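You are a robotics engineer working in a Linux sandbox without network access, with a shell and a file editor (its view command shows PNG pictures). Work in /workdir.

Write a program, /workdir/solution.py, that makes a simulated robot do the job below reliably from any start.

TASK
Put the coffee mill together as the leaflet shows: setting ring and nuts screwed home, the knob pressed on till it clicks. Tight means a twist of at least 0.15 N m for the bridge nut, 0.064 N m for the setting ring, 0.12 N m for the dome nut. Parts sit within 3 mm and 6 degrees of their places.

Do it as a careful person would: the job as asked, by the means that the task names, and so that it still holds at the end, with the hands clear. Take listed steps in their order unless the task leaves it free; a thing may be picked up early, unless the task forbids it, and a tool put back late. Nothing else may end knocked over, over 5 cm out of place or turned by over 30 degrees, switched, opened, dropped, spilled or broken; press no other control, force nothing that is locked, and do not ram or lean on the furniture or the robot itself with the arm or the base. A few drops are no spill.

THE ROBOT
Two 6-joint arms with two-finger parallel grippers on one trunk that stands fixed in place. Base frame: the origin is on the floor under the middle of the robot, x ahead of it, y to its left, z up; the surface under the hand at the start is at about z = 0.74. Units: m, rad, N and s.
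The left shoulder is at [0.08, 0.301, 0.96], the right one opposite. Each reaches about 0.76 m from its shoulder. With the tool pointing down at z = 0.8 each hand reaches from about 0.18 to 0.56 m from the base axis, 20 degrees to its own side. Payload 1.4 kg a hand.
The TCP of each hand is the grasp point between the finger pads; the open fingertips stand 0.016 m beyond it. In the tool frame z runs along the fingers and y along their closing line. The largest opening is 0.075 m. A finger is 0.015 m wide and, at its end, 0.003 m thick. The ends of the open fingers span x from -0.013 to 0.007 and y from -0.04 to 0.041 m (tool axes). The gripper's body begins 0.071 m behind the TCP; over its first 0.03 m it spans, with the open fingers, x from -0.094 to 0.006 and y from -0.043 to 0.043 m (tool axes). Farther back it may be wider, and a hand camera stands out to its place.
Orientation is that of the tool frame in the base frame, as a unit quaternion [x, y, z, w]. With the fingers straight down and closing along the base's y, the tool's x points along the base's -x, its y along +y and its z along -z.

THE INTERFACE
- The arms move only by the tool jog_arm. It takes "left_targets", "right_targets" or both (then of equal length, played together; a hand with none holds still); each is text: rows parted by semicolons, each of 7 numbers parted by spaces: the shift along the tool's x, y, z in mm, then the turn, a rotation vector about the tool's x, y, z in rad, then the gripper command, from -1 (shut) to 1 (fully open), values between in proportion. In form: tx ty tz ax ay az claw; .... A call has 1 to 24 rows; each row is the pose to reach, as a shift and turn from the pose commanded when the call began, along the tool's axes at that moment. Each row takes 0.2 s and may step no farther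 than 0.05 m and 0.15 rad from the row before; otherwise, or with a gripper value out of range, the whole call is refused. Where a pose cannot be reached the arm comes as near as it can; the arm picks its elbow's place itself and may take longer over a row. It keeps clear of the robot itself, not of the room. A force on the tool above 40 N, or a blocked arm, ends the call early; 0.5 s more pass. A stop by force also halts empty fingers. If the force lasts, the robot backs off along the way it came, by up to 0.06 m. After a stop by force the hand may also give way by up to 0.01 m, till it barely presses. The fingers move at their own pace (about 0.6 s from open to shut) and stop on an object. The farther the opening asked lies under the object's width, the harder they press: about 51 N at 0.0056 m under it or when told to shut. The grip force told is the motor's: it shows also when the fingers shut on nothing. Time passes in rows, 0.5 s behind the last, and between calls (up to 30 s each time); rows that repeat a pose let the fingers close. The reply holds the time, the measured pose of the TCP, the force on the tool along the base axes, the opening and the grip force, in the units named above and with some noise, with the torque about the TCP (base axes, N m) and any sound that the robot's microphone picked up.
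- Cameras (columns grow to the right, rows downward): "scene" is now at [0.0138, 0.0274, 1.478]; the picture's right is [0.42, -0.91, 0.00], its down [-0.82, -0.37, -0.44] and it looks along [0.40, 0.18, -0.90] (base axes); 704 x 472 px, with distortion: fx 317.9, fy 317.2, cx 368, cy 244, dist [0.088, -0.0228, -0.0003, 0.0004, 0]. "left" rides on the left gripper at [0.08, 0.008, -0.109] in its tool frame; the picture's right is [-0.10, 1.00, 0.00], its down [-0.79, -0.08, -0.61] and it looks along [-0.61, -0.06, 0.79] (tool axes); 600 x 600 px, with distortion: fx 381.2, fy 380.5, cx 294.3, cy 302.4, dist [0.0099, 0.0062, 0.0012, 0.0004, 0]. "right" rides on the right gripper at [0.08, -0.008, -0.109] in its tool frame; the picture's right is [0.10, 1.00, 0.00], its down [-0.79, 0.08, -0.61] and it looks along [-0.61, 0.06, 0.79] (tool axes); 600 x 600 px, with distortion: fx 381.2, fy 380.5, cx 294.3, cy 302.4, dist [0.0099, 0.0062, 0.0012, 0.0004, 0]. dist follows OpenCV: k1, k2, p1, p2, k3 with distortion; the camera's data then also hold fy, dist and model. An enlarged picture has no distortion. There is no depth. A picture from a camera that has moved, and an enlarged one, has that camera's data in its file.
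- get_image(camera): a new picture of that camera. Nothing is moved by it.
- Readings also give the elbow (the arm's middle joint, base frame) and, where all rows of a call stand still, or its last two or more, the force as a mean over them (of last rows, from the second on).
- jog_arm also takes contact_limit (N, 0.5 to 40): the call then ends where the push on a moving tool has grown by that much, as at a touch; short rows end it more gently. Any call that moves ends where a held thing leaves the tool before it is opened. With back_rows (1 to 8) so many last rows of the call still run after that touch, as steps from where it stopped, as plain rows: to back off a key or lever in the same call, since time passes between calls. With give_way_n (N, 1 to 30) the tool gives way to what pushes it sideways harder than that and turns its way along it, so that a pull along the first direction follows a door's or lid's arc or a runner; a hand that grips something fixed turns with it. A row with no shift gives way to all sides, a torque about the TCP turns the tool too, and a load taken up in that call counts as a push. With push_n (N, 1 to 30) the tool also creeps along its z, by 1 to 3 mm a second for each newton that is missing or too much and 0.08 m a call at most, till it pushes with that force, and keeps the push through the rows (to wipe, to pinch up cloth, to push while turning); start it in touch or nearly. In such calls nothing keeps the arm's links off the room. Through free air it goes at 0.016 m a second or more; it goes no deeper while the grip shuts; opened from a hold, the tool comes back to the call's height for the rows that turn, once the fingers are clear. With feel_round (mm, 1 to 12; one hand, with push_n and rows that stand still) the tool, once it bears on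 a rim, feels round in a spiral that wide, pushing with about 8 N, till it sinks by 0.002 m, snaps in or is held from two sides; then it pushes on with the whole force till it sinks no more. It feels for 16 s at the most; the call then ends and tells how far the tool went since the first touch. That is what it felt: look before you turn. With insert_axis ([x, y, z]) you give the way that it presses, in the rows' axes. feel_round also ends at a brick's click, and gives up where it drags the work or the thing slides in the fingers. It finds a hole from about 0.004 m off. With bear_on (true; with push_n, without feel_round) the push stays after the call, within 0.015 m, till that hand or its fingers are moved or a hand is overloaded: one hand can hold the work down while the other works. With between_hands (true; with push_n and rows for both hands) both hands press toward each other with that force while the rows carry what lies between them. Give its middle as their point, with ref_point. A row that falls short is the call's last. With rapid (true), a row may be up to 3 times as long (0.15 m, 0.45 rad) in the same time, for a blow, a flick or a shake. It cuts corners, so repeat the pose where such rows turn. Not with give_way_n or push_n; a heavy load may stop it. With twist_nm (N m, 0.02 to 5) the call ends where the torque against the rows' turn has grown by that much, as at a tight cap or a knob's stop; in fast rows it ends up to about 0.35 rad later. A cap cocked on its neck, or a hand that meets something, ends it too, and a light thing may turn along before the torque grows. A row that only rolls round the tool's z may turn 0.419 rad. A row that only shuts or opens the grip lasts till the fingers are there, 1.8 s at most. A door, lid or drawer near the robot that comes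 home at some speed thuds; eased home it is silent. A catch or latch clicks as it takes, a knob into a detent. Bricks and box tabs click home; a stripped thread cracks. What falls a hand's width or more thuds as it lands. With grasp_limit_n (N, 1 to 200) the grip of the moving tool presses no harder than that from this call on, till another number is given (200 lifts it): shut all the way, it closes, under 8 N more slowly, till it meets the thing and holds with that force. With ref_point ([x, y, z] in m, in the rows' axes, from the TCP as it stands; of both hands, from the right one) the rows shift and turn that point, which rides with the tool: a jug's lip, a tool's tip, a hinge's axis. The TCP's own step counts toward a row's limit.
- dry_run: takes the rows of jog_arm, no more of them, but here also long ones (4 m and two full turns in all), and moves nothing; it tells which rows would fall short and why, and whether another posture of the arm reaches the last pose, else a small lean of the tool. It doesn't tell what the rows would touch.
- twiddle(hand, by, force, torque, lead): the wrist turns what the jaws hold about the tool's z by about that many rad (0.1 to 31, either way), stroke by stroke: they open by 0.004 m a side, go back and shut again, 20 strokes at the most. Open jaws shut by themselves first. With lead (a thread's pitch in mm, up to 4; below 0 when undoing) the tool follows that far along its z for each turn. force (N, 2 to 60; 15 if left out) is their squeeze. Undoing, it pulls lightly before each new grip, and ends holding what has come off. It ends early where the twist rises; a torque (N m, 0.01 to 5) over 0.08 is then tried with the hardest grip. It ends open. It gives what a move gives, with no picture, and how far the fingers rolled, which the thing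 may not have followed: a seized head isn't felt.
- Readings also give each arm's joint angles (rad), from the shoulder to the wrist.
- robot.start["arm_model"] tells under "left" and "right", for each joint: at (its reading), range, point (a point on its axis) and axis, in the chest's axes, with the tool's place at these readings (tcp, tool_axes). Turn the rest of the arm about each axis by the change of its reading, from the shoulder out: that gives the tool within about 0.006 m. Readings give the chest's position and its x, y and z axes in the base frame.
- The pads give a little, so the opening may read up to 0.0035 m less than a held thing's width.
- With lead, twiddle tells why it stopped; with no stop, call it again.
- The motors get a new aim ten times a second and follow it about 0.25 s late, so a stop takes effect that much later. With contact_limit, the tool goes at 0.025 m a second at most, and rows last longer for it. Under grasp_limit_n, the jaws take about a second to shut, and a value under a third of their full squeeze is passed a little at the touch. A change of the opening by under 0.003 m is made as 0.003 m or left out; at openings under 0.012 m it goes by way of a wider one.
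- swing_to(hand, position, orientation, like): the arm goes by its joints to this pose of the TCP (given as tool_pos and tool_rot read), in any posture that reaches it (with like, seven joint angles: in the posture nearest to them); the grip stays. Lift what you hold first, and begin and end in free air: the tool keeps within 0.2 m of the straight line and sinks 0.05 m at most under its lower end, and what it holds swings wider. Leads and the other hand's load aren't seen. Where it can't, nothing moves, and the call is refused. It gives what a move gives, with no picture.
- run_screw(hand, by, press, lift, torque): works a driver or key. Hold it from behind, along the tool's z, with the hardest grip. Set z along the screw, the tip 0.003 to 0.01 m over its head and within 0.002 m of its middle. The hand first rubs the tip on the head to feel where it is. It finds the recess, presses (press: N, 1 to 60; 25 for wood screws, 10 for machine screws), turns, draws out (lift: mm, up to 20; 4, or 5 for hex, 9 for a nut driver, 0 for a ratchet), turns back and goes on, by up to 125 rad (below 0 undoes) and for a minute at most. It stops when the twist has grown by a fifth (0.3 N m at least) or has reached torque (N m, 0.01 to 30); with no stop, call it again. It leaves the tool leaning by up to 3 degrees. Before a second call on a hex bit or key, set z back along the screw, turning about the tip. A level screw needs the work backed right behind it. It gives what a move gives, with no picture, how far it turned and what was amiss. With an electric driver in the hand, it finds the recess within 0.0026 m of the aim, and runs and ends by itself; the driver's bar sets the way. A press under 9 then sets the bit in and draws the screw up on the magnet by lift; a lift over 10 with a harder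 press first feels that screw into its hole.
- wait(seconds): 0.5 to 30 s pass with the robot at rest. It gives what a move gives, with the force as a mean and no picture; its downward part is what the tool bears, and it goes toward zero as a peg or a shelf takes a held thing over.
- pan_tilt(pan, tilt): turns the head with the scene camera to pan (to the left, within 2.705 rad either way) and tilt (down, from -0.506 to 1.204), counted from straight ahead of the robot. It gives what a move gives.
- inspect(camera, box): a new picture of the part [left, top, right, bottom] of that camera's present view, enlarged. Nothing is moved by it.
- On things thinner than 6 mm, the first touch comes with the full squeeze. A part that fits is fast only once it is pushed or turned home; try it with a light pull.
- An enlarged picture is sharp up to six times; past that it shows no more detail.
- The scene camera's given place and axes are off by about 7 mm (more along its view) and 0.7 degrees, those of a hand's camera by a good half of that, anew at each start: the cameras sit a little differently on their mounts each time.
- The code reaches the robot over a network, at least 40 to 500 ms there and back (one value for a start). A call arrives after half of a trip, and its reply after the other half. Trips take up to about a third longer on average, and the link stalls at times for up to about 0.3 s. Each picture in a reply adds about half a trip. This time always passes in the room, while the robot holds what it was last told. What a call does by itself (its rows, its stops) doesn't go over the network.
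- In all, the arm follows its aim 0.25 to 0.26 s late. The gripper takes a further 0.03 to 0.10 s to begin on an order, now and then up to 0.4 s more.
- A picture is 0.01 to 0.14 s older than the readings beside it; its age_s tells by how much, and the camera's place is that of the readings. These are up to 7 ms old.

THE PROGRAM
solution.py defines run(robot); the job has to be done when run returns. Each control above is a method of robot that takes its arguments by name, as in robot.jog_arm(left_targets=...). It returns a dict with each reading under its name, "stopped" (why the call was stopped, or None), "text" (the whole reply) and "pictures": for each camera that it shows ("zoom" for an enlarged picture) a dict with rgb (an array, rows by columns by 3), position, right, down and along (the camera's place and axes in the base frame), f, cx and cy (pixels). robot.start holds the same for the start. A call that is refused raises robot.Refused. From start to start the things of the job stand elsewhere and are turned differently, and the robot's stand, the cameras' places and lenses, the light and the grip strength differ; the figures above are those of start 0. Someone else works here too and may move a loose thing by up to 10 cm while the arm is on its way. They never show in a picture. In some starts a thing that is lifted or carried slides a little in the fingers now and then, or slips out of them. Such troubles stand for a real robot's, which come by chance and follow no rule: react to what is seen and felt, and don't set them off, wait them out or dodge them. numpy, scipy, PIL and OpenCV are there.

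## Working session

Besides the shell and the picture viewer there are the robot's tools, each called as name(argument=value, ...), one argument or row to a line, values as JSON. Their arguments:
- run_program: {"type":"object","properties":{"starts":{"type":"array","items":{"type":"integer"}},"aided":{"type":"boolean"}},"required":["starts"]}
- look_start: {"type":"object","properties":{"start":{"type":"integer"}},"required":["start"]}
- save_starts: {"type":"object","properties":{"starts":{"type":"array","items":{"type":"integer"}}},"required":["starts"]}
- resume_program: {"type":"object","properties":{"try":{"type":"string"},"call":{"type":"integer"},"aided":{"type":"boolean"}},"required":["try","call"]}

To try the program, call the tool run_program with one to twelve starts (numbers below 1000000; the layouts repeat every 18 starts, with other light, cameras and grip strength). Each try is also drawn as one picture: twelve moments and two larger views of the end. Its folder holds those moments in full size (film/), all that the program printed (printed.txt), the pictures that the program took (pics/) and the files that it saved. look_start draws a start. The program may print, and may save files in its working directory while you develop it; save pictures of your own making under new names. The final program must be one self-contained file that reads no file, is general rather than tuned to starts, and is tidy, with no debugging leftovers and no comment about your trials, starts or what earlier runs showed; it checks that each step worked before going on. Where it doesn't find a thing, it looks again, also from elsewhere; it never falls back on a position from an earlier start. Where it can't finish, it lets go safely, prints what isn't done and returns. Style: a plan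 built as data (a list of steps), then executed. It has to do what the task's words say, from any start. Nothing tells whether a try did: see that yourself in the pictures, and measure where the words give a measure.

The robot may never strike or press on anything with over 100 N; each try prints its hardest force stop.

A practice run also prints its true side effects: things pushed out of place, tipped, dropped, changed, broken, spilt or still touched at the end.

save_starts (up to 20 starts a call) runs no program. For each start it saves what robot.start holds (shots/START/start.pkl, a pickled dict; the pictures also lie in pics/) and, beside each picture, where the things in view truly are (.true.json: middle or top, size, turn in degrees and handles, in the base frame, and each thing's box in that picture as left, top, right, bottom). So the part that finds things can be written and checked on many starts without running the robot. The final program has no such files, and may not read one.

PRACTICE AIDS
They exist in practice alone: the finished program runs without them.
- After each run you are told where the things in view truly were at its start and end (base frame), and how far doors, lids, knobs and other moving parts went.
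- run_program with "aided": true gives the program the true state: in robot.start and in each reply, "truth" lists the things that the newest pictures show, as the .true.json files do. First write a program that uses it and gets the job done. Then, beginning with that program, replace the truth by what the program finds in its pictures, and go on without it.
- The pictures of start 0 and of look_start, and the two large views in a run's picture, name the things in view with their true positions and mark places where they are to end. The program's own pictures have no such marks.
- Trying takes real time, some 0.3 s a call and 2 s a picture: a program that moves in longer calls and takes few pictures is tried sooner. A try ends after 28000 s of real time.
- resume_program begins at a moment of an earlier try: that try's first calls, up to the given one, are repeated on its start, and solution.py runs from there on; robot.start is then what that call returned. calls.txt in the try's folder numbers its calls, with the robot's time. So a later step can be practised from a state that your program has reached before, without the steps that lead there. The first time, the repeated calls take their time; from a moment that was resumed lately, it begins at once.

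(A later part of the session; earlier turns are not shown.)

```bash
cd /workdir && cat src/10_geometry.py src/20_mesh.py src/30_view.py src/35_kinematics.py
```

```text
# ---------------------------------------------------------------- rigid motions

MM = 0.001
UP = np.array([0.0, 0.0, 1.0])


def unit(v):
    v = np.asarray(v, float)
    return v / (np.linalg.norm(v, axis=-1, keepdims=True) + 1e-12)


def norm(v):
    return float(np.linalg.norm(v))


def skew(v):
    return np.array([[0, -v[2], v[1]], [v[2], 0, -v[0]], [-v[1], v[0], 0]])


def rot(v):
    return cv2.Rodrigues(np.array(v, float))[0]


def rotvec(R):
    return Rotation.from_matrix(R).as_rotvec()


def pose(R=None, p=(0, 0, 0)):
    T = np.eye(4)
    if R is not None:
        T[:3, :3] = R
    T[:3, 3] = p
    return T


def shift(x=0.0, y=0.0, z=0.0):
    return pose(None, (x, y, z))


def turn(x=0.0, y=0.0, z=0.0):
    return pose(rot((x, y, z)))


def inv(T):
    return pose(T[:3, :3].T, -T[:3, :3].T @ T[:3, 3])


def apply(T, points):
    return np.asarray(points) @ T[:3, :3].T + T[:3, 3]


def nudged(T, d):
    """T shifted by d[:3] and turned about its own origin by d[3:], both in its parent's axes."""
    return pose(rot(d[3:]) @ T[:3, :3], T[:3, 3] + d[:3])


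def gap(A, B):
    """The nudge that takes pose A to pose B."""
    return np.r_[B[:3, 3] - A[:3, 3], rotvec(B[:3, :3] @ A[:3, :3].T)]


def swing(a, b):
    """The least rotation that takes direction a to direction b."""
    axis = np.cross(a, b)
    if norm(axis) < 1e-9:
        axis = np.cross(a, (0.6, 0.8, 0.0)) * 1e-9
    return rot(axis / (norm(axis) + 1e-30) * np.arctan2(norm(axis), np.dot(a, b)))


def angle(a, b):
    return float(np.arccos(np.clip(np.dot(unit(a), unit(b)), -1, 1)))


def yaw_of(T):
    return float(np.arctan2(T[1, 0], T[0, 0]))


def wrap(a, period=2 * np.pi):
    return (a + period / 2) % period - period / 2
# ---------------------------------------------------------------- shapes

def circle(r, n=28, at=(0, 0)):
    a = (np.arange(n) + 0.5) * 2 * np.pi / n
    return np.c_[np.cos(a), np.sin(a)] * r * (1 + (np.pi / n) ** 2 / 3) + at


def rounded(width, depth, r=0.0, n=4):
    """Outline of a rectangle with round corners."""
    a = np.linspace(0, np.pi / 2, n) if r else np.zeros(1)
    corners = ((1, 1), (-1, 1), (-1, -1), (1, -1))
    return np.vstack([np.c_[np.cos(a + k * np.pi / 2), np.sin(a + k * np.pi / 2)] * r
                      + (x * (width / 2 - r), y * (depth / 2 - r)) for k, (x, y) in enumerate(corners)])


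def level(outline, z):
    return np.c_[outline, np.full(len(outline), float(z))]


def lathe(profile, n=28, at=(0, 0)):
    """Rings of a turned piece. The profile lists (radius, height), outward and up."""
    return np.array([level(circle(r, n, at), z) for r, z in profile])


def tube(bore, radius, height, bevel=0.0):
    """A ring whose outer edges are bevelled."""
    wall = [(radius - bevel, 0), (radius, bevel), (radius, height - bevel), (radius - bevel, height)]
    return lathe([(bore, 0), *(wall if bevel else wall[1:3]), (bore, height), (bore, 0)])


def capped(*rings):
    ends = [np.tile(ring.mean(0), (len(ring), 1)) for ring in (rings[0], rings[-1])]
    return np.array([ends[0], *rings, ends[1]])


def slab(outline, z0, z1):
    return capped(level(outline, z0), level(outline, z1))


def block(x0, x1, y0, y1, z0, z1):
    return slab(np.array([(x1, y1), (x0, y1), (x0, y0), (x1, y0)], float), z0, z1)


class Shape:
    """A surface made of pieces (material, rings in mm), with the edges that can show in a picture.

    Marks are closed lines drawn on upward faces, such as the rims of holes. A turned shape is alike all round z."""

    CREASE = np.cos(np.radians(33))

    def __init__(self, pieces, marks=(), turned=False):
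        self.turned = turned
        quads, paint, ends, sides = [], [], [], []
        for material, rings in pieces:
            a = rings * MM
            b = np.roll(a, -1, 1)
            face = unit(np.cross(b[1:] - a[:-1], a[1:] - b[:-1]))
            closed = np.allclose(a[0], a[-1])
            below = np.concatenate([face[-1:] if closed else face[:1], face[:-1]])
            quads.append(np.stack([a[:-1], b[:-1], b[1:], a[1:]], 2).reshape(-1, 4, 3))
            paint += [material] * len(quads[-1])
            ends += [np.stack([a[:-1], b[:-1]], 2), np.stack([a[:-1], a[1:]], 2)]
            sides += [np.stack([below, face], 2), np.stack([np.roll(face, 1, 1), face], 2)]
        ends = np.concatenate([e.reshape(-1, 2, 3) for e in ends])
        sides = np.concatenate([s.reshape(-1, 2, 3) for s in sides])
        bend = (sides[:, 0] * sides[:, 1]).sum(1)
        crease = bend < self.CREASE
        keep = (bend < 0.9999) & (np.linalg.norm(ends[:, 0] - ends[:, 1], axis=1) > 1e-6)
        self.ends, self.sides, self.crease = ends[keep], sides[keep], crease[keep]
        for line in marks:
            self.ends = np.concatenate([self.ends, np.stack([line, np.roll(line, -1, 0)], 1) * MM])
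            self.sides = np.concatenate([self.sides, np.tile(UP, (len(line), 2, 1))])
            self.crease = np.r_[self.crease, np.ones(len(line), bool)]
        quads = np.concatenate(quads)
        tris = np.concatenate([quads[:, :3], quads[:, [0, 2, 3]]])
        cross = np.cross(tris[:, 1] - tris[:, 0], tris[:, 2] - tris[:, 0])
        area = np.linalg.norm(cross, axis=1) / 2
        real = area > 1e-12
        self.tris, self.normals, self.area = tris[real], unit(cross[real]), area[real]
        self.paint = np.array(paint * 2)[real]
        self.corners = np.unique(self.tris.reshape(-1, 3).round(6), axis=0)
        self.low, self.high = self.corners.min(0), self.corners.max(0)
        self.centre = (self.low + self.high) / 2
        self.radius = np.linalg.norm(self.corners - self.centre, axis=1).max()
        self.grain = float(np.clip(np.sqrt(self.area.sum()) / 60, 0.6 * MM, 2.2 * MM))
        self.skin = self.scatter(400)

    def scatter(self, count):
        """Points spread evenly over the surface, and the triangle that each lies on."""
        rng = np.random.default_rng(0)
        which = np.searchsorted(np.cumsum(self.area), (np.arange(count) + 0.5) / count * self.area.sum())
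        weights = rng.dirichlet((1, 1, 1), count)
        return (self.tris[which] * weights[:, :, None]).sum(1), which

    def cloud(self):
        """Points close enough together to stand for the shape as an obstacle."""
        lines = [np.linspace(a, b, int(norm(b - a) / 0.002) + 2) for a, b in self.ends[self.crease]]
        points = np.vstack([*lines, self.scatter(min(5000, int(self.area.sum() / 0.002 ** 2)))[0]])
        return points[np.unique(np.rint(points / 0.002), axis=0, return_index=True)[1]]
# ---------------------------------------------------------------- pictures

class View:
    """A picture without distortion. T is where its camera is thought to be."""

    def __init__(self, picture):
        rgb = picture['rgb']
        self.f, self.c = float(picture['f']), np.array([picture['cx'], picture['cy']]) - 0.5
        if 'dist' in picture:
            given = np.array([[self.f, 0, self.c[0]], [0, picture['fy'], self.c[1]], [0, 0, 1]])
            square = np.array([[self.f, 0, self.c[0]], [0, self.f, self.c[1]], [0, 0, 1]])
            maps = cv2.initUndistortRectifyMap(given, np.array(picture['dist'], float), None, square,
                                               rgb.shape[1::-1], cv2.CV_32FC1)
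            rgb = cv2.remap(rgb, *maps, cv2.INTER_CUBIC, borderMode=cv2.BORDER_REPLICATE)
        self.rgb = rgb
        self.size = np.array(rgb.shape[1::-1])
        self.told = camera_pose(picture)
        self.T = self.told
        self.tone = np.log(cv2.GaussianBlur(rgb.astype(np.float32), (0, 0), 0.7) + 25)

    def pixels(self, points):
        """Where points given in the camera's frame show."""
        return points[..., :2] / np.maximum(points[..., 2:], 0.005) * self.f + self.c

    def project(self, points):
        return self.pixels(apply(inv(self.T), points))

    def rays(self, pixels):
        flat = (np.asarray(pixels, float) - self.c) / self.f
        return np.concatenate([flat, np.ones(flat.shape[:-1] + (1,))], -1) @ self.T[:3, :3].T

    def on_level(self, pixels, z):
        rays = self.rays(pixels)
        return self.T[:3, 3] + rays * (z - self.T[2, 3]) / np.minimum(rays[..., 2:], -1e-3)

    def within(self, pixels, margin=3):
        return ((pixels > margin) & (pixels < self.size - 1 - margin)).all(-1)

    def contrast(self, pixels, normals, reach):
        """How sharply the colour changes along each normal, from -reach to reach pixels."""
        steps = np.arange(-reach - 1, reach + 2)[None, :, None] * normals[:, None]
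        along = np.c_[-normals[:, 1], normals[:, 0]]
        line = sum(cv2.remap(self.tone, (pixels + k * along)[:, None].astype(np.float32) + steps.astype(np.float32),
                             None, cv2.INTER_LINEAR, borderMode=cv2.BORDER_REPLICATE) for k in (-1.5, 0, 1.5)) / 3
        return colour_change(line[:, 2:] - line[:, :-2])


def camera_pose(picture):
    axes = np.array([picture['right'], picture['down'], picture['along']], float).T
    return pose(Rotation.from_matrix(axes).as_matrix(), picture['position'])


def colour_change(step):
    """Size of a step in tone. A change of hue counts for more than one of brightness, which shadows also make."""
    grey = step.mean(-1, keepdims=True)
    return np.sqrt(grey[..., 0] ** 2 + 2 * ((step - grey) ** 2).sum(-1))


def hidden(points, solids, slack=0.0008):
    """Which points lie behind any of the solids (shape, pose), all in the camera's frame."""
    depth = np.linalg.norm(points, axis=1)
    rays = points / depth[:, None]
    out = np.zeros(len(points), bool)
    for shape, T in solids:
        centre = apply(T, shape.centre)
        ahead = rays @ centre
        near = np.flatnonzero(~out & (centre @ centre - ahead ** 2 < shape.radius ** 2)
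                              & (depth > ahead - shape.radius))
        if not len(near):
            continue
        eye = -T[:3, :3].T @ T[:3, 3]
        plane = ((shape.tris[:, 0] - eye) * shape.normals).sum(1)
        front = plane < 0
        a, b, c = (shape.tris[front] - eye).transpose(1, 0, 2)
        d = (rays[near] @ T[:3, :3]).astype(np.float32)
        inside = np.ones((len(near), len(a)), bool)
        for u, v in ((a, b), (b, c), (c, a)):
            inside &= d @ unit(np.cross(u, v)).T.astype(np.float32) <= 1e-7
        i, j = np.nonzero(inside)
        meet = plane[front][j] / np.minimum((d[i] * shape.normals[front][j]).sum(1), -1e-9)
        out[near[i[meet < depth[near[i]] - slack]]] = True
    return out


def outline(view, shape, T, others=(), count=200):
    """Points on the visible edges of a shape at T (camera's frame), in the shape's own frame.

    Returns the points, the edge each is on, and whether it lies on a silhouette."""
    eye = -T[:3, :3].T @ T[:3, 3]
    facing = np.einsum('ijk,ik->ij', shape.sides, eye - shape.ends[:, 0]) > 0
    rim = facing[:, 0] != facing[:, 1]
    edges = np.flatnonzero(rim | shape.crease & facing[:, 0])
    ends = apply(T, shape.ends[edges])
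    edges, ends = edges[ends[:, :, 2].max(1) > 0.02], ends[ends[:, :, 2].max(1) > 0.02]
    seen = np.clip(view.pixels(ends), -view.size, 2 * view.size)
    length = np.linalg.norm(seen[:, 1] - seen[:, 0], axis=1)
    total = np.cumsum(length)
    if not len(edges) or total[-1] < 8:
        return np.zeros((0, 3)), np.zeros(0, int), np.zeros(0, bool)
    marks = np.arange(1.0, total[-1], max(2.0, total[-1] / (count * 8)))
    k = np.searchsorted(total, marks)
    part = ((total[k] - marks) / length[k])[:, None]
    edges = edges[k]
    points = shape.ends[edges, 0] * part + shape.ends[edges, 1] * (1 - part)
    there = apply(T, points)
    keep = np.flatnonzero((there[:, 2] > 0.02) & view.within(view.pixels(there)))
    if len(keep) > 1.5 * count:
        keep = keep[np.linspace(0, len(keep) - 1, int(1.5 * count)).astype(int)]
    keep = keep[~hidden(there[keep], [(shape, T), *others])]
    return points[keep], edges[keep], rim[edges[keep]]


def edge_normals(view, shape, T, points, edges):
    way = unit(shape.ends[edges, 1] - shape.ends[edges, 0])
    along = unit(view.pixels(apply(T, points + way * 1e-4)) - view.pixels(apply(T, points)))
    return np.c_[-along[:, 1], along[:, 0]]


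def peaks(contrast, count=4):
    """Offsets and strengths of the sharpest edges in each row of a contrast table."""
    left, middle, right = contrast[:, :-2], contrast[:, 1:-1], contrast[:, 2:]
    strength = np.where((middle > left) & (middle >= right), middle, 0)
    best = np.argsort(-strength, 1)[:, :count]
    left, middle, right, strength = (np.take_along_axis(v, best, 1) for v in (left, middle, right, strength))
    offset = best + 1 - (contrast.shape[1] - 1) / 2 + 0.5 * (left - right) / np.minimum(left - 2 * middle + right, -1e-6)
    return np.where(strength > 0, offset, 1e3), strength ** 2 / (strength ** 2 + 0.07 ** 2)


class EdgeMap:
    """Edge strength in a part of a picture by direction, tolerant to a pixel or two, for sliding outlines over it."""

    WAYS = 8

    def __init__(self, view, low, high, scale):
        margin = 10 / scale
        self.corner = np.clip(low - margin, 0, view.size - 2 * margin).astype(int)
        far = np.clip(high + margin, self.corner + 2 * margin, view.size).astype(int)
        self.scale = scale
        tone = cv2.resize(view.tone[self.corner[1]:far[1], self.corner[0]:far[0]], None, fx=scale, fy=scale,
                          interpolation=cv2.INTER_AREA)
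        mix = np.vstack([np.full(3, 1 / 3), np.sqrt(2) * (np.eye(3) - 1 / 3)]).astype(np.float32)
        gx, gy = (cv2.transform(cv2.Sobel(tone, cv2.CV_32F, *d, scale=0.25), mix) for d in ((1, 0), (0, 1)))
        xx, xy, yy = (np.einsum('ijk,ijk->ij', a, b) for a, b in ((gx, gx), (gx, gy), (gy, gy)))
        whole = xx + yy + 1e-9
        power = whole / (whole + 0.07 ** 2)
        self.maps = []
        for a in np.arange(self.WAYS) * np.pi / self.WAYS:
            c, s = float(np.cos(a)), float(np.sin(a))
            share = (c * c * xx + 2 * c * s * xy + s * s * yy) / whole
            share *= share
            strength = cv2.GaussianBlur(cv2.dilate(power * share * share, np.ones((3, 3), np.uint8)), (0, 0), 1.2)
            self.maps.append(strength - 0.6 * cv2.blur(strength, (15, 15)))

    def slide(self, pixels, normals, reach):
        """Mean edge strength under an outline for each shift of up to reach (x, y) of this map's pixels."""
        height, width = self.maps[0].shape
        rx, ry = reach
        total = np.zeros((2 * ry + 1, 2 * rx + 1), np.float32)
        ways = np.rint(np.arctan2(normals[:, 1], normals[:, 0]) / np.pi * self.WAYS).astype(int) % self.WAYS
        for (x, y), way in zip(np.rint((pixels - self.corner + 0.5) * self.scale - 0.5).astype(int).tolist(), ways.tolist()):
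            x0, x1, y0, y1 = max(x - rx, 0), min(x + rx + 1, width), max(y - ry, 0), min(y + ry + 1, height)
            if x0 < x1 and y0 < y1:
                total[y0 - y + ry:y1 - y + ry, x0 - x + rx:x1 - x + rx] += self.maps[way][y0:y1, x0:x1]
        return total / max(len(pixels), 1)
# ---------------------------------------------------------------- the arm's geometry

SIDES = {'left': -1.0, 'right': 1.0}
UPPER_ARM, FOREARM, WRIST = 0.264, np.array([-0.06, 0.245]), 0.074
TCP = np.array([0.044, 0.0, 0.1663])
LIMITS = np.array([(-1.9, 1.9), (-0.7, 2.05), (0.45, 2.8), (-1.535, 1.535), (-1.535, 1.535), (-2.059, 2.059)])


def foot(hand):
    return np.array([0.06, -0.3 * SIDES[hand], 0.96])


def about(axis, angles):
    """Rotations about x, y or z (0, 1, 2) by each of the angles."""
    i, j = (axis + 1) % 3, (axis + 2) % 3
    R = np.zeros(np.shape(angles) + (3, 3))
    R[..., axis, axis] = 1
    R[..., i, i] = R[..., j, j] = np.cos(angles)
    R[..., j, i] = np.sin(angles)
    R[..., i, j] = -R[..., j, i]
    return R


def skeleton(hand, q):
    """The tool's pose, and a point on each joint's axis with the axis itself."""
    links = ((0, 0, 0), (0.02, 0, 0), (0, 0, UPPER_ARM), (FOREARM[0], 0, FOREARM[1]), (0, 0, WRIST), (0, 0, 0))
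    R, p, points, axes = np.eye(3), foot(hand), [], []
    for link, axis, value in zip(links, (2, 1, 1, 1, 0, 2), q):
        p = p + R @ link
        R = R @ about(axis, value)
        points.append(p)
        axes.append(R[:, axis])
    return pose(R, p + R @ TCP), np.array(points), np.array(axes)


def forward(hand, q):
    return skeleton(hand, q)[0]


def jacobian(hand, q):
    T, points, axes = skeleton(hand, q)
    return np.vstack([np.cross(axes, T[:3, 3] - points).T, axes.T])


def inverse(hand, T):
    """Joint angles, elbow up, for one tool pose or many. Out of reach the arm is stretched past its limit."""
    R = T[..., :3, :3]
    wrist = T[..., :3, 3] - R @ TCP - foot(hand)
    yaw = np.arctan2(wrist[..., 1], wrist[..., 0])
    R = about(2, -yaw) @ R
    pitch = np.arctan2(R[..., 0, 2], R[..., 2, 2]) % (2 * np.pi)
    out = np.hypot(wrist[..., 0], wrist[..., 1]) - 0.02 - WRIST * np.sin(pitch)
    up = wrist[..., 2] - WRIST * np.cos(pitch)
    fore = norm(FOREARM)
    bend = np.arccos(np.clip((out ** 2 + up ** 2 - UPPER_ARM ** 2 - fore ** 2) / (2 * UPPER_ARM * fore), -1, 1))
    shoulder = np.arctan2(out, up) - np.arctan2(fore * np.sin(bend), UPPER_ARM + fore * np.cos(bend))
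    elbow = bend - np.arctan2(*FOREARM)
    return np.stack([yaw, shoulder, elbow, pitch - shoulder - elbow, -np.arcsin(np.clip(R[..., 1, 2], -1, 1)),
                     np.arctan2(R[..., 1, 0], R[..., 1, 1])], -1)


def leeway(q):
    """How far the joints are from their limits."""
    return np.minimum(q - LIMITS[:, 0], LIMITS[:, 1] - q).min(-1)


def joint_angles(hand, readings):
    """The joints' readings, counted alike for both arms."""
    yaw, shoulder, _, elbow, pitch, sway, roll = readings
    side = SIDES[hand]
    return np.array([side * yaw, shoulder, elbow, pitch, side * (sway - np.pi / 2), side * roll])


def weight_torques(hand, q):
    """What the links' weight does to each joint (N m)."""
    T, points, axes = skeleton(hand, q)
    centres = np.array([points[0], points[1:3].mean(0), points[2:4].mean(0), points[4], points[5],
                        apply(T, (-0.035, 0, -0.09))])
    weights = -9.81 * np.array([0, 1.47, 0.98, 0.47, 0.4, 0.8])[:, None] * UP
    return np.array([axes[j] @ np.cross(centres[j:] - points[j], weights[j:]).sum(0) for j in range(6)])
```

```bash
cd /workdir && cat src/40_shapes.py src/42_hand.py src/50_belief.py src/55_match.py
```

```text
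# ---------------------------------------------------------------- what the things look like (mm)

def case_shape():
    plate = rounded(123.7, 123.7, 6.0, 7)
    top = [level(circle(17.5), 56.0), level(plate, 56.0), level(plate, 69.7), level(circle(22.4), 69.9),
           level(circle(22.4), 60.0), level(circle(17.5), 60.0), level(circle(17.5), 56.0)]
    pillars = [('brass', lathe([(5.7, 69.7), (5.7, 105.8), (0, 105.8)], 20, (x, 0))) for x in (-51, 51)]
    studs = [('steel', lathe([(2.7, 105.8), (2.7, 126.0), (1.9, 127.6), (0, 127.6)], 16, (x, 0))) for x in (-51, 51)]
    wood = [slab(rounded(126.6, 126.6, 1.0), 0.3, 7.2), block(-54.4, -45.2, -54.6, 54.6, 7.2, 56.0),
            block(45.2, 54.4, -54.6, 54.6, 7.2, 56.0), block(-45.2, 45.2, 45.4, 54.5, 7.2, 56.0), np.array(top)]
    bar = ('black', block(-45, 45, -10.5, 10.5, 51, 55.9))
    return Shape([('walnut', piece) for piece in wood] + pillars + studs + [bar], [level(circle(4.7), 56.0)])


def drawer_shape():
    outer, inner = rounded(87.6, 94.5) + (0, 13.3), rounded(78.0, 89.7) + (0, 10.9)
    box = capped(level(outer, 0.2), level(outer, 37.5), level(inner, 37.5), level(inner, 5.0))
    knob = lathe([(4.0, 0), (4.0, 10.4), (8.9, 10.4), (8.9, 19.9), (0, 19.9)], 20) @ rot((np.pi / 2, 0, 0)).T
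    return Shape([('walnut', block(-49.6, 49.6, -41.2, -34.0, 0.3, 43.5)), ('brass', knob + (0, -41.2, 24.0)),
                  ('oak', box)])


def bridge_shape():
    a = np.linspace(-np.pi / 2, np.pi / 2, 9)
    b = np.linspace(0.75, np.pi - 0.75, 8)
    half = np.vstack([np.c_[np.cos(a), np.sin(a)] * 10.8 + (51, 0), np.c_[np.cos(b), np.sin(b)] * 15.85])
    holes = [circle(7.6), circle(3.8, 16, (-51, 0)), circle(3.8, 16, (51, 0))]
    arms = [slab(np.vstack([half[:10], half[9] * (1, -1)]) * side, 0.3, 7.7) for side in (-1, 1)]
    boss = slab(np.vstack([half[9:], -half[9:]]), 0.3, 7.7)
    return Shape([('black', piece) for piece in (*arms, boss)], [level(hole, 7.7) for hole in holes])


def crank_shape():
    return Shape([('black', lathe([(0, 0.2), (11.8, 0.2), (11.8, 9.5), (0, 9.5)])),
                  ('black', block(10, 76, -5.7, 5.7, 5.2, 8.4)),
                  ('black', lathe([(0, 5.2), (8.9, 5.2), (8.9, 9.0), (0, 9.0)], 24, (82, 0))),
                  ('steel', lathe([(2.7, 9.0), (2.7, 26.6), (0, 26.6)], 16, (82, 0)))],
                 [level(rounded(6.1, 6.1), 9.5)])


def board_shape(*fixtures):
    return Shape([('pine', piece) for piece in (slab(rounded(279.3, 299.7), 0.2, 9.6), *fixtures)])


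def peg(x, y, *profile):
    return lathe([*profile, (0, profile[-1][1])], 16, (x, y))


def turned(paint, profile):
    return Shape([(paint, profile)], turned=True)


SHAPES = {
    'case': case_shape(),
    'drawer': drawer_shape(),
    'ring burr': turned('steel', lathe([(15.0, 0), (21.9, 0), (21.9, 17.0), (21.0, 18.0), (18.7, 18.0), (15.0, 0)], 36)),
    'spindle': turned('steel', lathe([(0, 0), (4.0, 0), (4.0, 5.0), (13.4, 5.0), (13.4, 9.0), (6.7, 26.8), (3.9, 26.8),
                                      (3.9, 83.0), (3.3, 84.0), (3.3, 93.8), (2.3, 93.8), (2.3, 103.0), (0, 103.0)], 20)),
    'funnel': turned('brass', lathe([(22.4, 0), (25.0, 0), (25.0, 7.5), (41.7, 36.0), (39.6, 36.0), (22.4, 7.0),
                                     (22.4, 0)], 44)),
    'bridge': bridge_shape(),
    'bush': turned('copper', lathe([(4.4, 0.2), (6.9, 0.2), (6.9, 6.2), (10.9, 6.2), (10.9, 14.0), (10.3, 14.8),
                                    (4.4, 14.8), (4.4, 0.2)])),
    'bridge nut': turned('brass', tube(3.5, 9.6, 10.9, 0.6)),
    'thrust washer': turned('red', tube(4.6, 14.0, 1.9)),
    'setting ring': turned('brass', tube(4.3, 17.5, 8.9, 0.7)),
    'lock washer': turned('steel', tube(4.6, 11.9, 1.8)),
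    'crank': crank_shape(),
    'dome nut': turned('steel', lathe([(0, 0), (8.6, 0), (8.6, 12.2), (4.0, 15.8), (0, 15.8)])),
    'knob': turned('walnut', lathe([(0, 0.2), (8.4, 0.2), (9.0, 6.6), (13.5, 21.0), (13.8, 23.6), (11.5, 31.2),
                                    (5.8, 33.9), (0, 34.8)])),
    'left board': board_shape(lathe([(9, 9.6), (9, 17), (4.5, 17), (4.5, 9.6)], 16, (70, 25)),
                              block(28, 36, -86, -46, 9.6, 19), block(88, 96, -86, -46, 9.6, 19)),
    'right board': board_shape(peg(-14, 92, (8, 9.6), (8, 19), (3.5, 19), (3.5, 22)),
                               peg(-92, 4, (8, 9.6), (8, 19), (3.5, 19), (3.5, 22)), peg(-92, 92, (3.5, 9.6), (3.5, 22)),
                               block(-18, -10, -16, 24, 9.6, 19), block(44, 52, -10, 18, 9.6, 24)),
    'leaflet': Shape([('paper', capped(*(np.array([(x, -96.5, 0), (x, 96.5, 0), (x, 0, 265)], float)
                                         for x in (-210, 210))))]),
}
NAMES = [name for kind in SHAPES for name in ((kind + ' 1', kind + ' 2') if kind == 'bridge nut' else (kind,))]
# ---------------------------------------------------------------- the hand and what it takes up (tool axes)

TIP = 0.016
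WIDEST = 0.075
# Sections of a finger in mm: z, far edge, near edge, inner bevel, thickness at the near and far edge, bevel's start.
FINGER = np.array([(-71, -94, 7.2, 5, 25, 25, -17), (-60, -94, 7.2, 5, 25, 25, -17), (-52, -73, 7.8, 4.7, 21.4, 23.2, -17),
                   (-41, -50, 7.2, 2.6, 18.5, 19.5, -14), (-28, -36.8, 7.2, 2.2, 13, 13.7, -8.3),
                   (-11, -25.6, 6.8, 1.2, 6.3, 6.3, 0.3), (0, -19, 6.5, 0.5, 4.8, 4.5, 5.9),
                   (14.8, -6.3, 6.4, 0.7, 2.2, 2.2, 6), (16, -3.5, 4.8, 0.1, 1.3, 1.8, 3.5)], float)
# Boxes (low and high corner): palm, wrist motors, the camera's strut, the camera.
HOUSINGS = np.array([[(-95, -50, -101), (7, 50, -71)], [(-76, -32, -200), (-12, 32, -101)],
                     [(-20, -15, -130), (80, 15, -104)], [(70, -24, -135), (103, 24, -101)]]) * MM
PLATE = Shape([('black', block(-100, 150, -450, 450, 810, 893))])
PALM = Shape([('black', block(-95, 8, -58, 58, -101, -68))])
SHELL = Shape([('black', block(*(box / MM).T.ravel())) for box in HOUSINGS])
LINKS = [(radius, Shape([('black', lathe([(0, -40), (radius / MM, -40), (radius / MM, length / MM + 40),
                                          (0, length / MM + 40)], 8))]))
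         for radius, length in ((0.05, UPPER_ARM), (0.045, norm(FOREARM)), (0.042, WRIST))]


def fingers_shape(opening):
    sections = [np.array([(far, 0), (start, 0), (near, bevel), (near, thick), (far, thick_far)]) + (0, opening / 2 / MM)
                for _, far, near, bevel, thick, thick_far, start in FINGER]
    return Shape([('black', capped(*(level((s * (1, side))[::side], z) for s, z in zip(sections, FINGER[:, 0]))))
                  for side in (-1, 1)])


def box_distance(points, low, high):
    return np.linalg.norm(np.maximum(np.maximum(low - points, points - high), 0), axis=-1)


def finger_distance(points, opening):
    """About how far points (tool axes) are from the fingers."""
    x, y, z = points.T
    far, thick = (np.interp(z, FINGER[:, 0] * MM, FINGER[:, k] * MM) for k in (1, 5))
    across = np.abs(y) - opening / 2
    outside = [np.maximum(z - TIP, -0.071 - z), np.maximum((far - x) * 0.72, x - 0.007),
               np.maximum(-across, (across - thick) * 0.95)]
    return np.linalg.norm(np.maximum(outside, 0), axis=0) + np.minimum(np.max(outside, 0), 0)


def hand_corners(opening):
    """Points on the fingers' edges, and the corners of the housings."""
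    z = np.array([16, 14.8, 8, 0, -11, -28, -44, -60])
    far, near, thick = (np.interp(z, FINGER[:, 0], FINGER[:, k]) for k in (1, 2, 5))
    fingers = [np.c_[x, side * (opening / 2 / MM + y), z] * MM for x in (far, near) for y in (0 * z, thick) for side in (-1, 1)]
    boxes = [(x, y, z) for box in HOUSINGS for x in box[:, 0] for y in box[:, 1] for z in box[:, 2]]
    return np.vstack(fingers), np.array(boxes)
# ---------------------------------------------------------------- what is known, and how well

class Frame:
    """A pose, and how a change in each of the unknowns would nudge it."""

    def __init__(self, T, J):
        self.T, self.J = T, J

    def __matmul__(self, local):
        T = self.T @ local
        J = self.J.copy()
        J[:3] -= skew(T[:3, 3] - self.T[:3, 3]) @ self.J[3:]
        return Frame(T, J)

    def seen_from(self, other):
        local = inv(other.T) @ self.T
        return Frame(local, twice(other.T[:3, :3].T) @ (self.J - (other @ local).J))


def twice(R):
    return np.kron(np.eye(2), R)


def spread(*deviations):
    return np.diag(np.square(np.hstack(deviations)))


class Belief:
    """One Kalman filter over all unknown poses and calibrations."""

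    ROOM = 240

    def __init__(self):
        self.values, self.slots = {}, {}
        self.P = np.zeros((self.ROOM, self.ROOM))

    def put(self, name, value, covariance):
        """Set an unknown afresh, independent of all others."""
        if name not in self.slots:
            first = max((s.stop for s in self.slots.values()), default=0)
            self.slots[name] = slice(first, first + len(covariance))
        s = self.slots[name]
        self.values[name] = value
        self.P[s] = self.P[:, s] = 0
        self.P[s, s] = covariance

    def blur(self, name, covariance, keep=1.0):
        s = self.slots[name]
        if keep < 1:
            self.values[name] = self.values[name] * keep
            self.P[s] *= keep
            self.P[:, s] *= keep
        self.P[s, s] += covariance

    def fixed(self, T):
        return Frame(T, np.zeros((6, self.ROOM)))

    def follow(self, parent, name):
        """The frame that the unknown pose of this name makes within its parent."""
        frame = parent @ self.values[name]
        frame.J[:, self.slots[name]] += twice(parent.T[:3, :3])
        return frame

    def replace(self, name, frame):
        """Let the unknown pose of this name be a frame derived from the others."""
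        s = self.slots[name]
        rows = frame.J @ self.P
        own = rows @ frame.J.T
        self.P[s], self.P[:, s] = rows, rows.T
        self.P[s, s] = own
        self.values[name] = frame.T

    def doubt(self, frame):
        return frame.J @ self.P @ frame.J.T

    def learn(self, J, information, pull):
        """Take in a measurement of J times the unknowns: its information, and that times the surprise."""
        PJ = self.P @ J.T
        gain = PJ @ np.linalg.inv(np.eye(len(J)) + information @ J @ PJ)
        step = gain @ pull
        self.P -= gain @ information @ PJ.T
        self.P = (self.P + self.P.T) / 2
        for name, value in self.values.items():
            change = step[self.slots[name]]
            self.values[name] = nudged(value, change) if value.ndim == 2 else value + change

    def observe(self, J, surprise, deviations):
        weights = np.diag(1 / np.square(deviations))
        self.learn(J, weights, weights @ surprise)
# ---------------------------------------------------------------- fitting a shape to a picture

class Trace:
    """The visible edges of a shape at T (camera's frame), and how a nudge of T would move them across themselves."""

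    def __init__(self, view, shape, T, others, count=160):
        self.view, self.shape = view, shape
        self.points, self.edges, self.rim = outline(view, shape, T, others, count)
        self.move(T)

    def move(self, T):
        view, shape = self.view, self.shape
        self.T = T
        there = apply(T, self.points)
        self.pixels = view.pixels(there)
        self.normals = edge_normals(view, shape, T, self.points, self.edges)
        self.zoom = view.f / max(np.median(there[:, 2]), 0.03) if len(there) else 1.0
        push = np.c_[self.normals, -(self.normals * there[:, :2]).sum(1) / there[:, 2]] * view.f / there[:, 2:]
        twist = np.cross(there - T[:3, 3], push)
        if shape.turned:
            twist -= np.outer(twist @ T[:3, 2], T[:3, 2])
        swell = (push * (unit(shape.sides[self.edges].sum(1)) @ T[:3, :3].T)).sum(1)
        self.slopes = np.c_[push, twist, swell]


class Fit:
    """A shape drawn onto the edges of a picture, beginning at start. It is expected at mean, with that doubt.

    A seventh unknown lets the shape swell a little, so that bevels and glare do not pass for distance."""

    def __init__(self, view, shape, start, mean, doubt, others, width):
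        stiffness = np.linalg.inv(np.pad(doubt, (0, 1)) + spread([2e-5] * 3, [2e-4] * 3, 1.5e-4))
        trace = Trace(view, shape, start, others)
        self.T, self.quality, self.trace = start, 0.0, trace
        finest = max(0.8, 0.16 * MM * trace.zoom)
        widths = np.geomspace(max(width, finest), finest, 2 + int(2 * np.log2(max(width / finest, 1))))
        for k, width in enumerate(widths):
            if k and k == len(widths) - 2:
                trace = Trace(view, shape, self.T, others)
            if len(trace.points) < 12:
                return
            trace.move(self.T)
            J = trace.slopes
            offsets, strengths = peaks(view.contrast(trace.pixels, trace.normals, int(3 * width + 2)))
            home, step = np.r_[gap(self.T, mean), 0], np.zeros(7)
            for _ in range(4):
                near = strengths * np.exp(-0.5 * ((offsets - (J @ step)[:, None]) / width) ** 2)
                total = near.sum(1)
                found, trust = (near * offsets).sum(1) / (total + 1e-12), total / (total + 0.15)
                weights = trust * min(0.25, 16 / len(J)) / width ** 2
                information, pull = J.T @ (J * weights[:, None]), J.T @ (weights * found)
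                step = np.linalg.solve(information * 8 + stiffness, pull * 8 + stiffness @ home)
            self.T = nudged(self.T, step[:6])
        self.trace, self.hits = trace, near.max(1)
        self.quality = float(self.hits.mean())
        share = information[:6, 6] / (information[6, 6] + stiffness[6, 6])
        self.information = information[:6, :6] - np.outer(share, information[6, :6])
        self.pull = pull[:6] - share * pull[6] - self.information @ home[:6]
        moved = np.linalg.solve(self.information + stiffness[:6, :6], self.pull)
        self.surprise = float(moved @ stiffness[:6, :6] @ moved)

    def merit(self):
        return self.quality - 0.006 * self.surprise if self.quality else -1.0


def likely_starts(view, trace, doubt, count=3):
    """Poses within the doubt at which the traced edges lie best on those of the picture."""
    T, pixels = trace.T, trace.pixels
    there = apply(T, trace.points)
    centre = there.mean(0)
    flat = np.c_[np.eye(2), -centre[:2] / centre[2]] * view.f / centre[2]
    slide = flat @ np.c_[np.eye(3), -skew(centre - T[:3, 3])]
    scatter = slide @ doubt @ slide.T + np.eye(2)
    gain = doubt @ slide.T @ np.linalg.inv(scatter)
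    sizes, ways = np.linalg.eigh(doubt - gain @ slide @ doubt)
    root = ways * np.sqrt(np.maximum(sizes, 0))
    _, bends, modes = np.linalg.svd(trace.slopes[:, :6] @ root / np.sqrt(len(pixels)), full_matrices=False)
    scale = min(1.0, 1 / (trace.shape.grain * trace.zoom) * 1.3, 3.0 / max(bends[0], 1e-3))
    steps = [np.linspace(-2.4, 2.4, n + 1)[:-1] + 2.4 / n for n in np.clip(bends[:3] * scale, 0, 3).round().astype(int) * 2 + 1]
    reach = np.minimum(np.sqrt(np.diag(scatter)) * 3.5 + 2, 200)
    edges = EdgeMap(view, pixels.min(0) - reach - 3 * bends[0], pixels.max(0) + reach + 3 * bends[0], scale)
    reach = np.ceil(reach * scale).astype(int)
    shifts = np.stack(np.meshgrid(*(np.arange(-r, r + 1) / scale for r in reach)), -1)
    unlikely = 0.006 * np.einsum('ijk,kl,ijl->ij', shifts, np.linalg.inv(scatter), shifts)
    some = np.linspace(0, len(pixels) - 1, min(len(pixels), 70)).astype(int)
    found = []
    for amounts in itertools.product(*steps):
        bend = root @ modes[:3].T @ amounts
        score = edges.slide(view.pixels(apply(nudged(T, bend), trace.points[some])), trace.normals[some], reach)
        score = score - unlikely - 0.006 * np.dot(amounts, amounts)
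        found += [(score[at], bend + gain @ shifts[at]) for at in summits(score, count)]
    found.sort(key=lambda item: -item[0])
    kept = []
    for score, nudge in found:
        apart = (np.sqrt(np.mean((trace.slopes[:, :6] @ (nudge - other)) ** 2)) * scale > 1.6 for other in kept)
        if len(kept) < count and score > found[0][0] - 0.12 and all(apart):
            kept.append(nudge)
    return [nudged(T, nudge) for nudge in kept], 1.6 / scale


def summits(score, count):
    """Where a table has its highest local maxima."""
    score = np.ascontiguousarray(score, np.float32)
    rows, columns = np.nonzero(score >= cv2.dilate(score, np.ones((5, 5), np.uint8)))
    best = np.argsort(-score[rows, columns])[:count]
    return list(zip(rows[best], columns[best]))


def match(view, shape, T, doubt, others):
    """The best fit of a shape that is expected at T (camera's frame), or None if too little of it shows."""
    trace = Trace(view, shape, T, others)
    if len(trace.points) < 16:
        return None
    slopes = trace.slopes[:, :6]
    width = 1.5 * np.sqrt(np.mean(((slopes @ doubt) * slopes).sum(1)))
    starts = [T]
    if width > max(2.0, 0.6 * shape.grain * trace.zoom):
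        starts, width = likely_starts(view, trace, doubt)
    return max((Fit(view, shape, start, T, doubt, others, width) for start in starts), key=Fit.merit)
```

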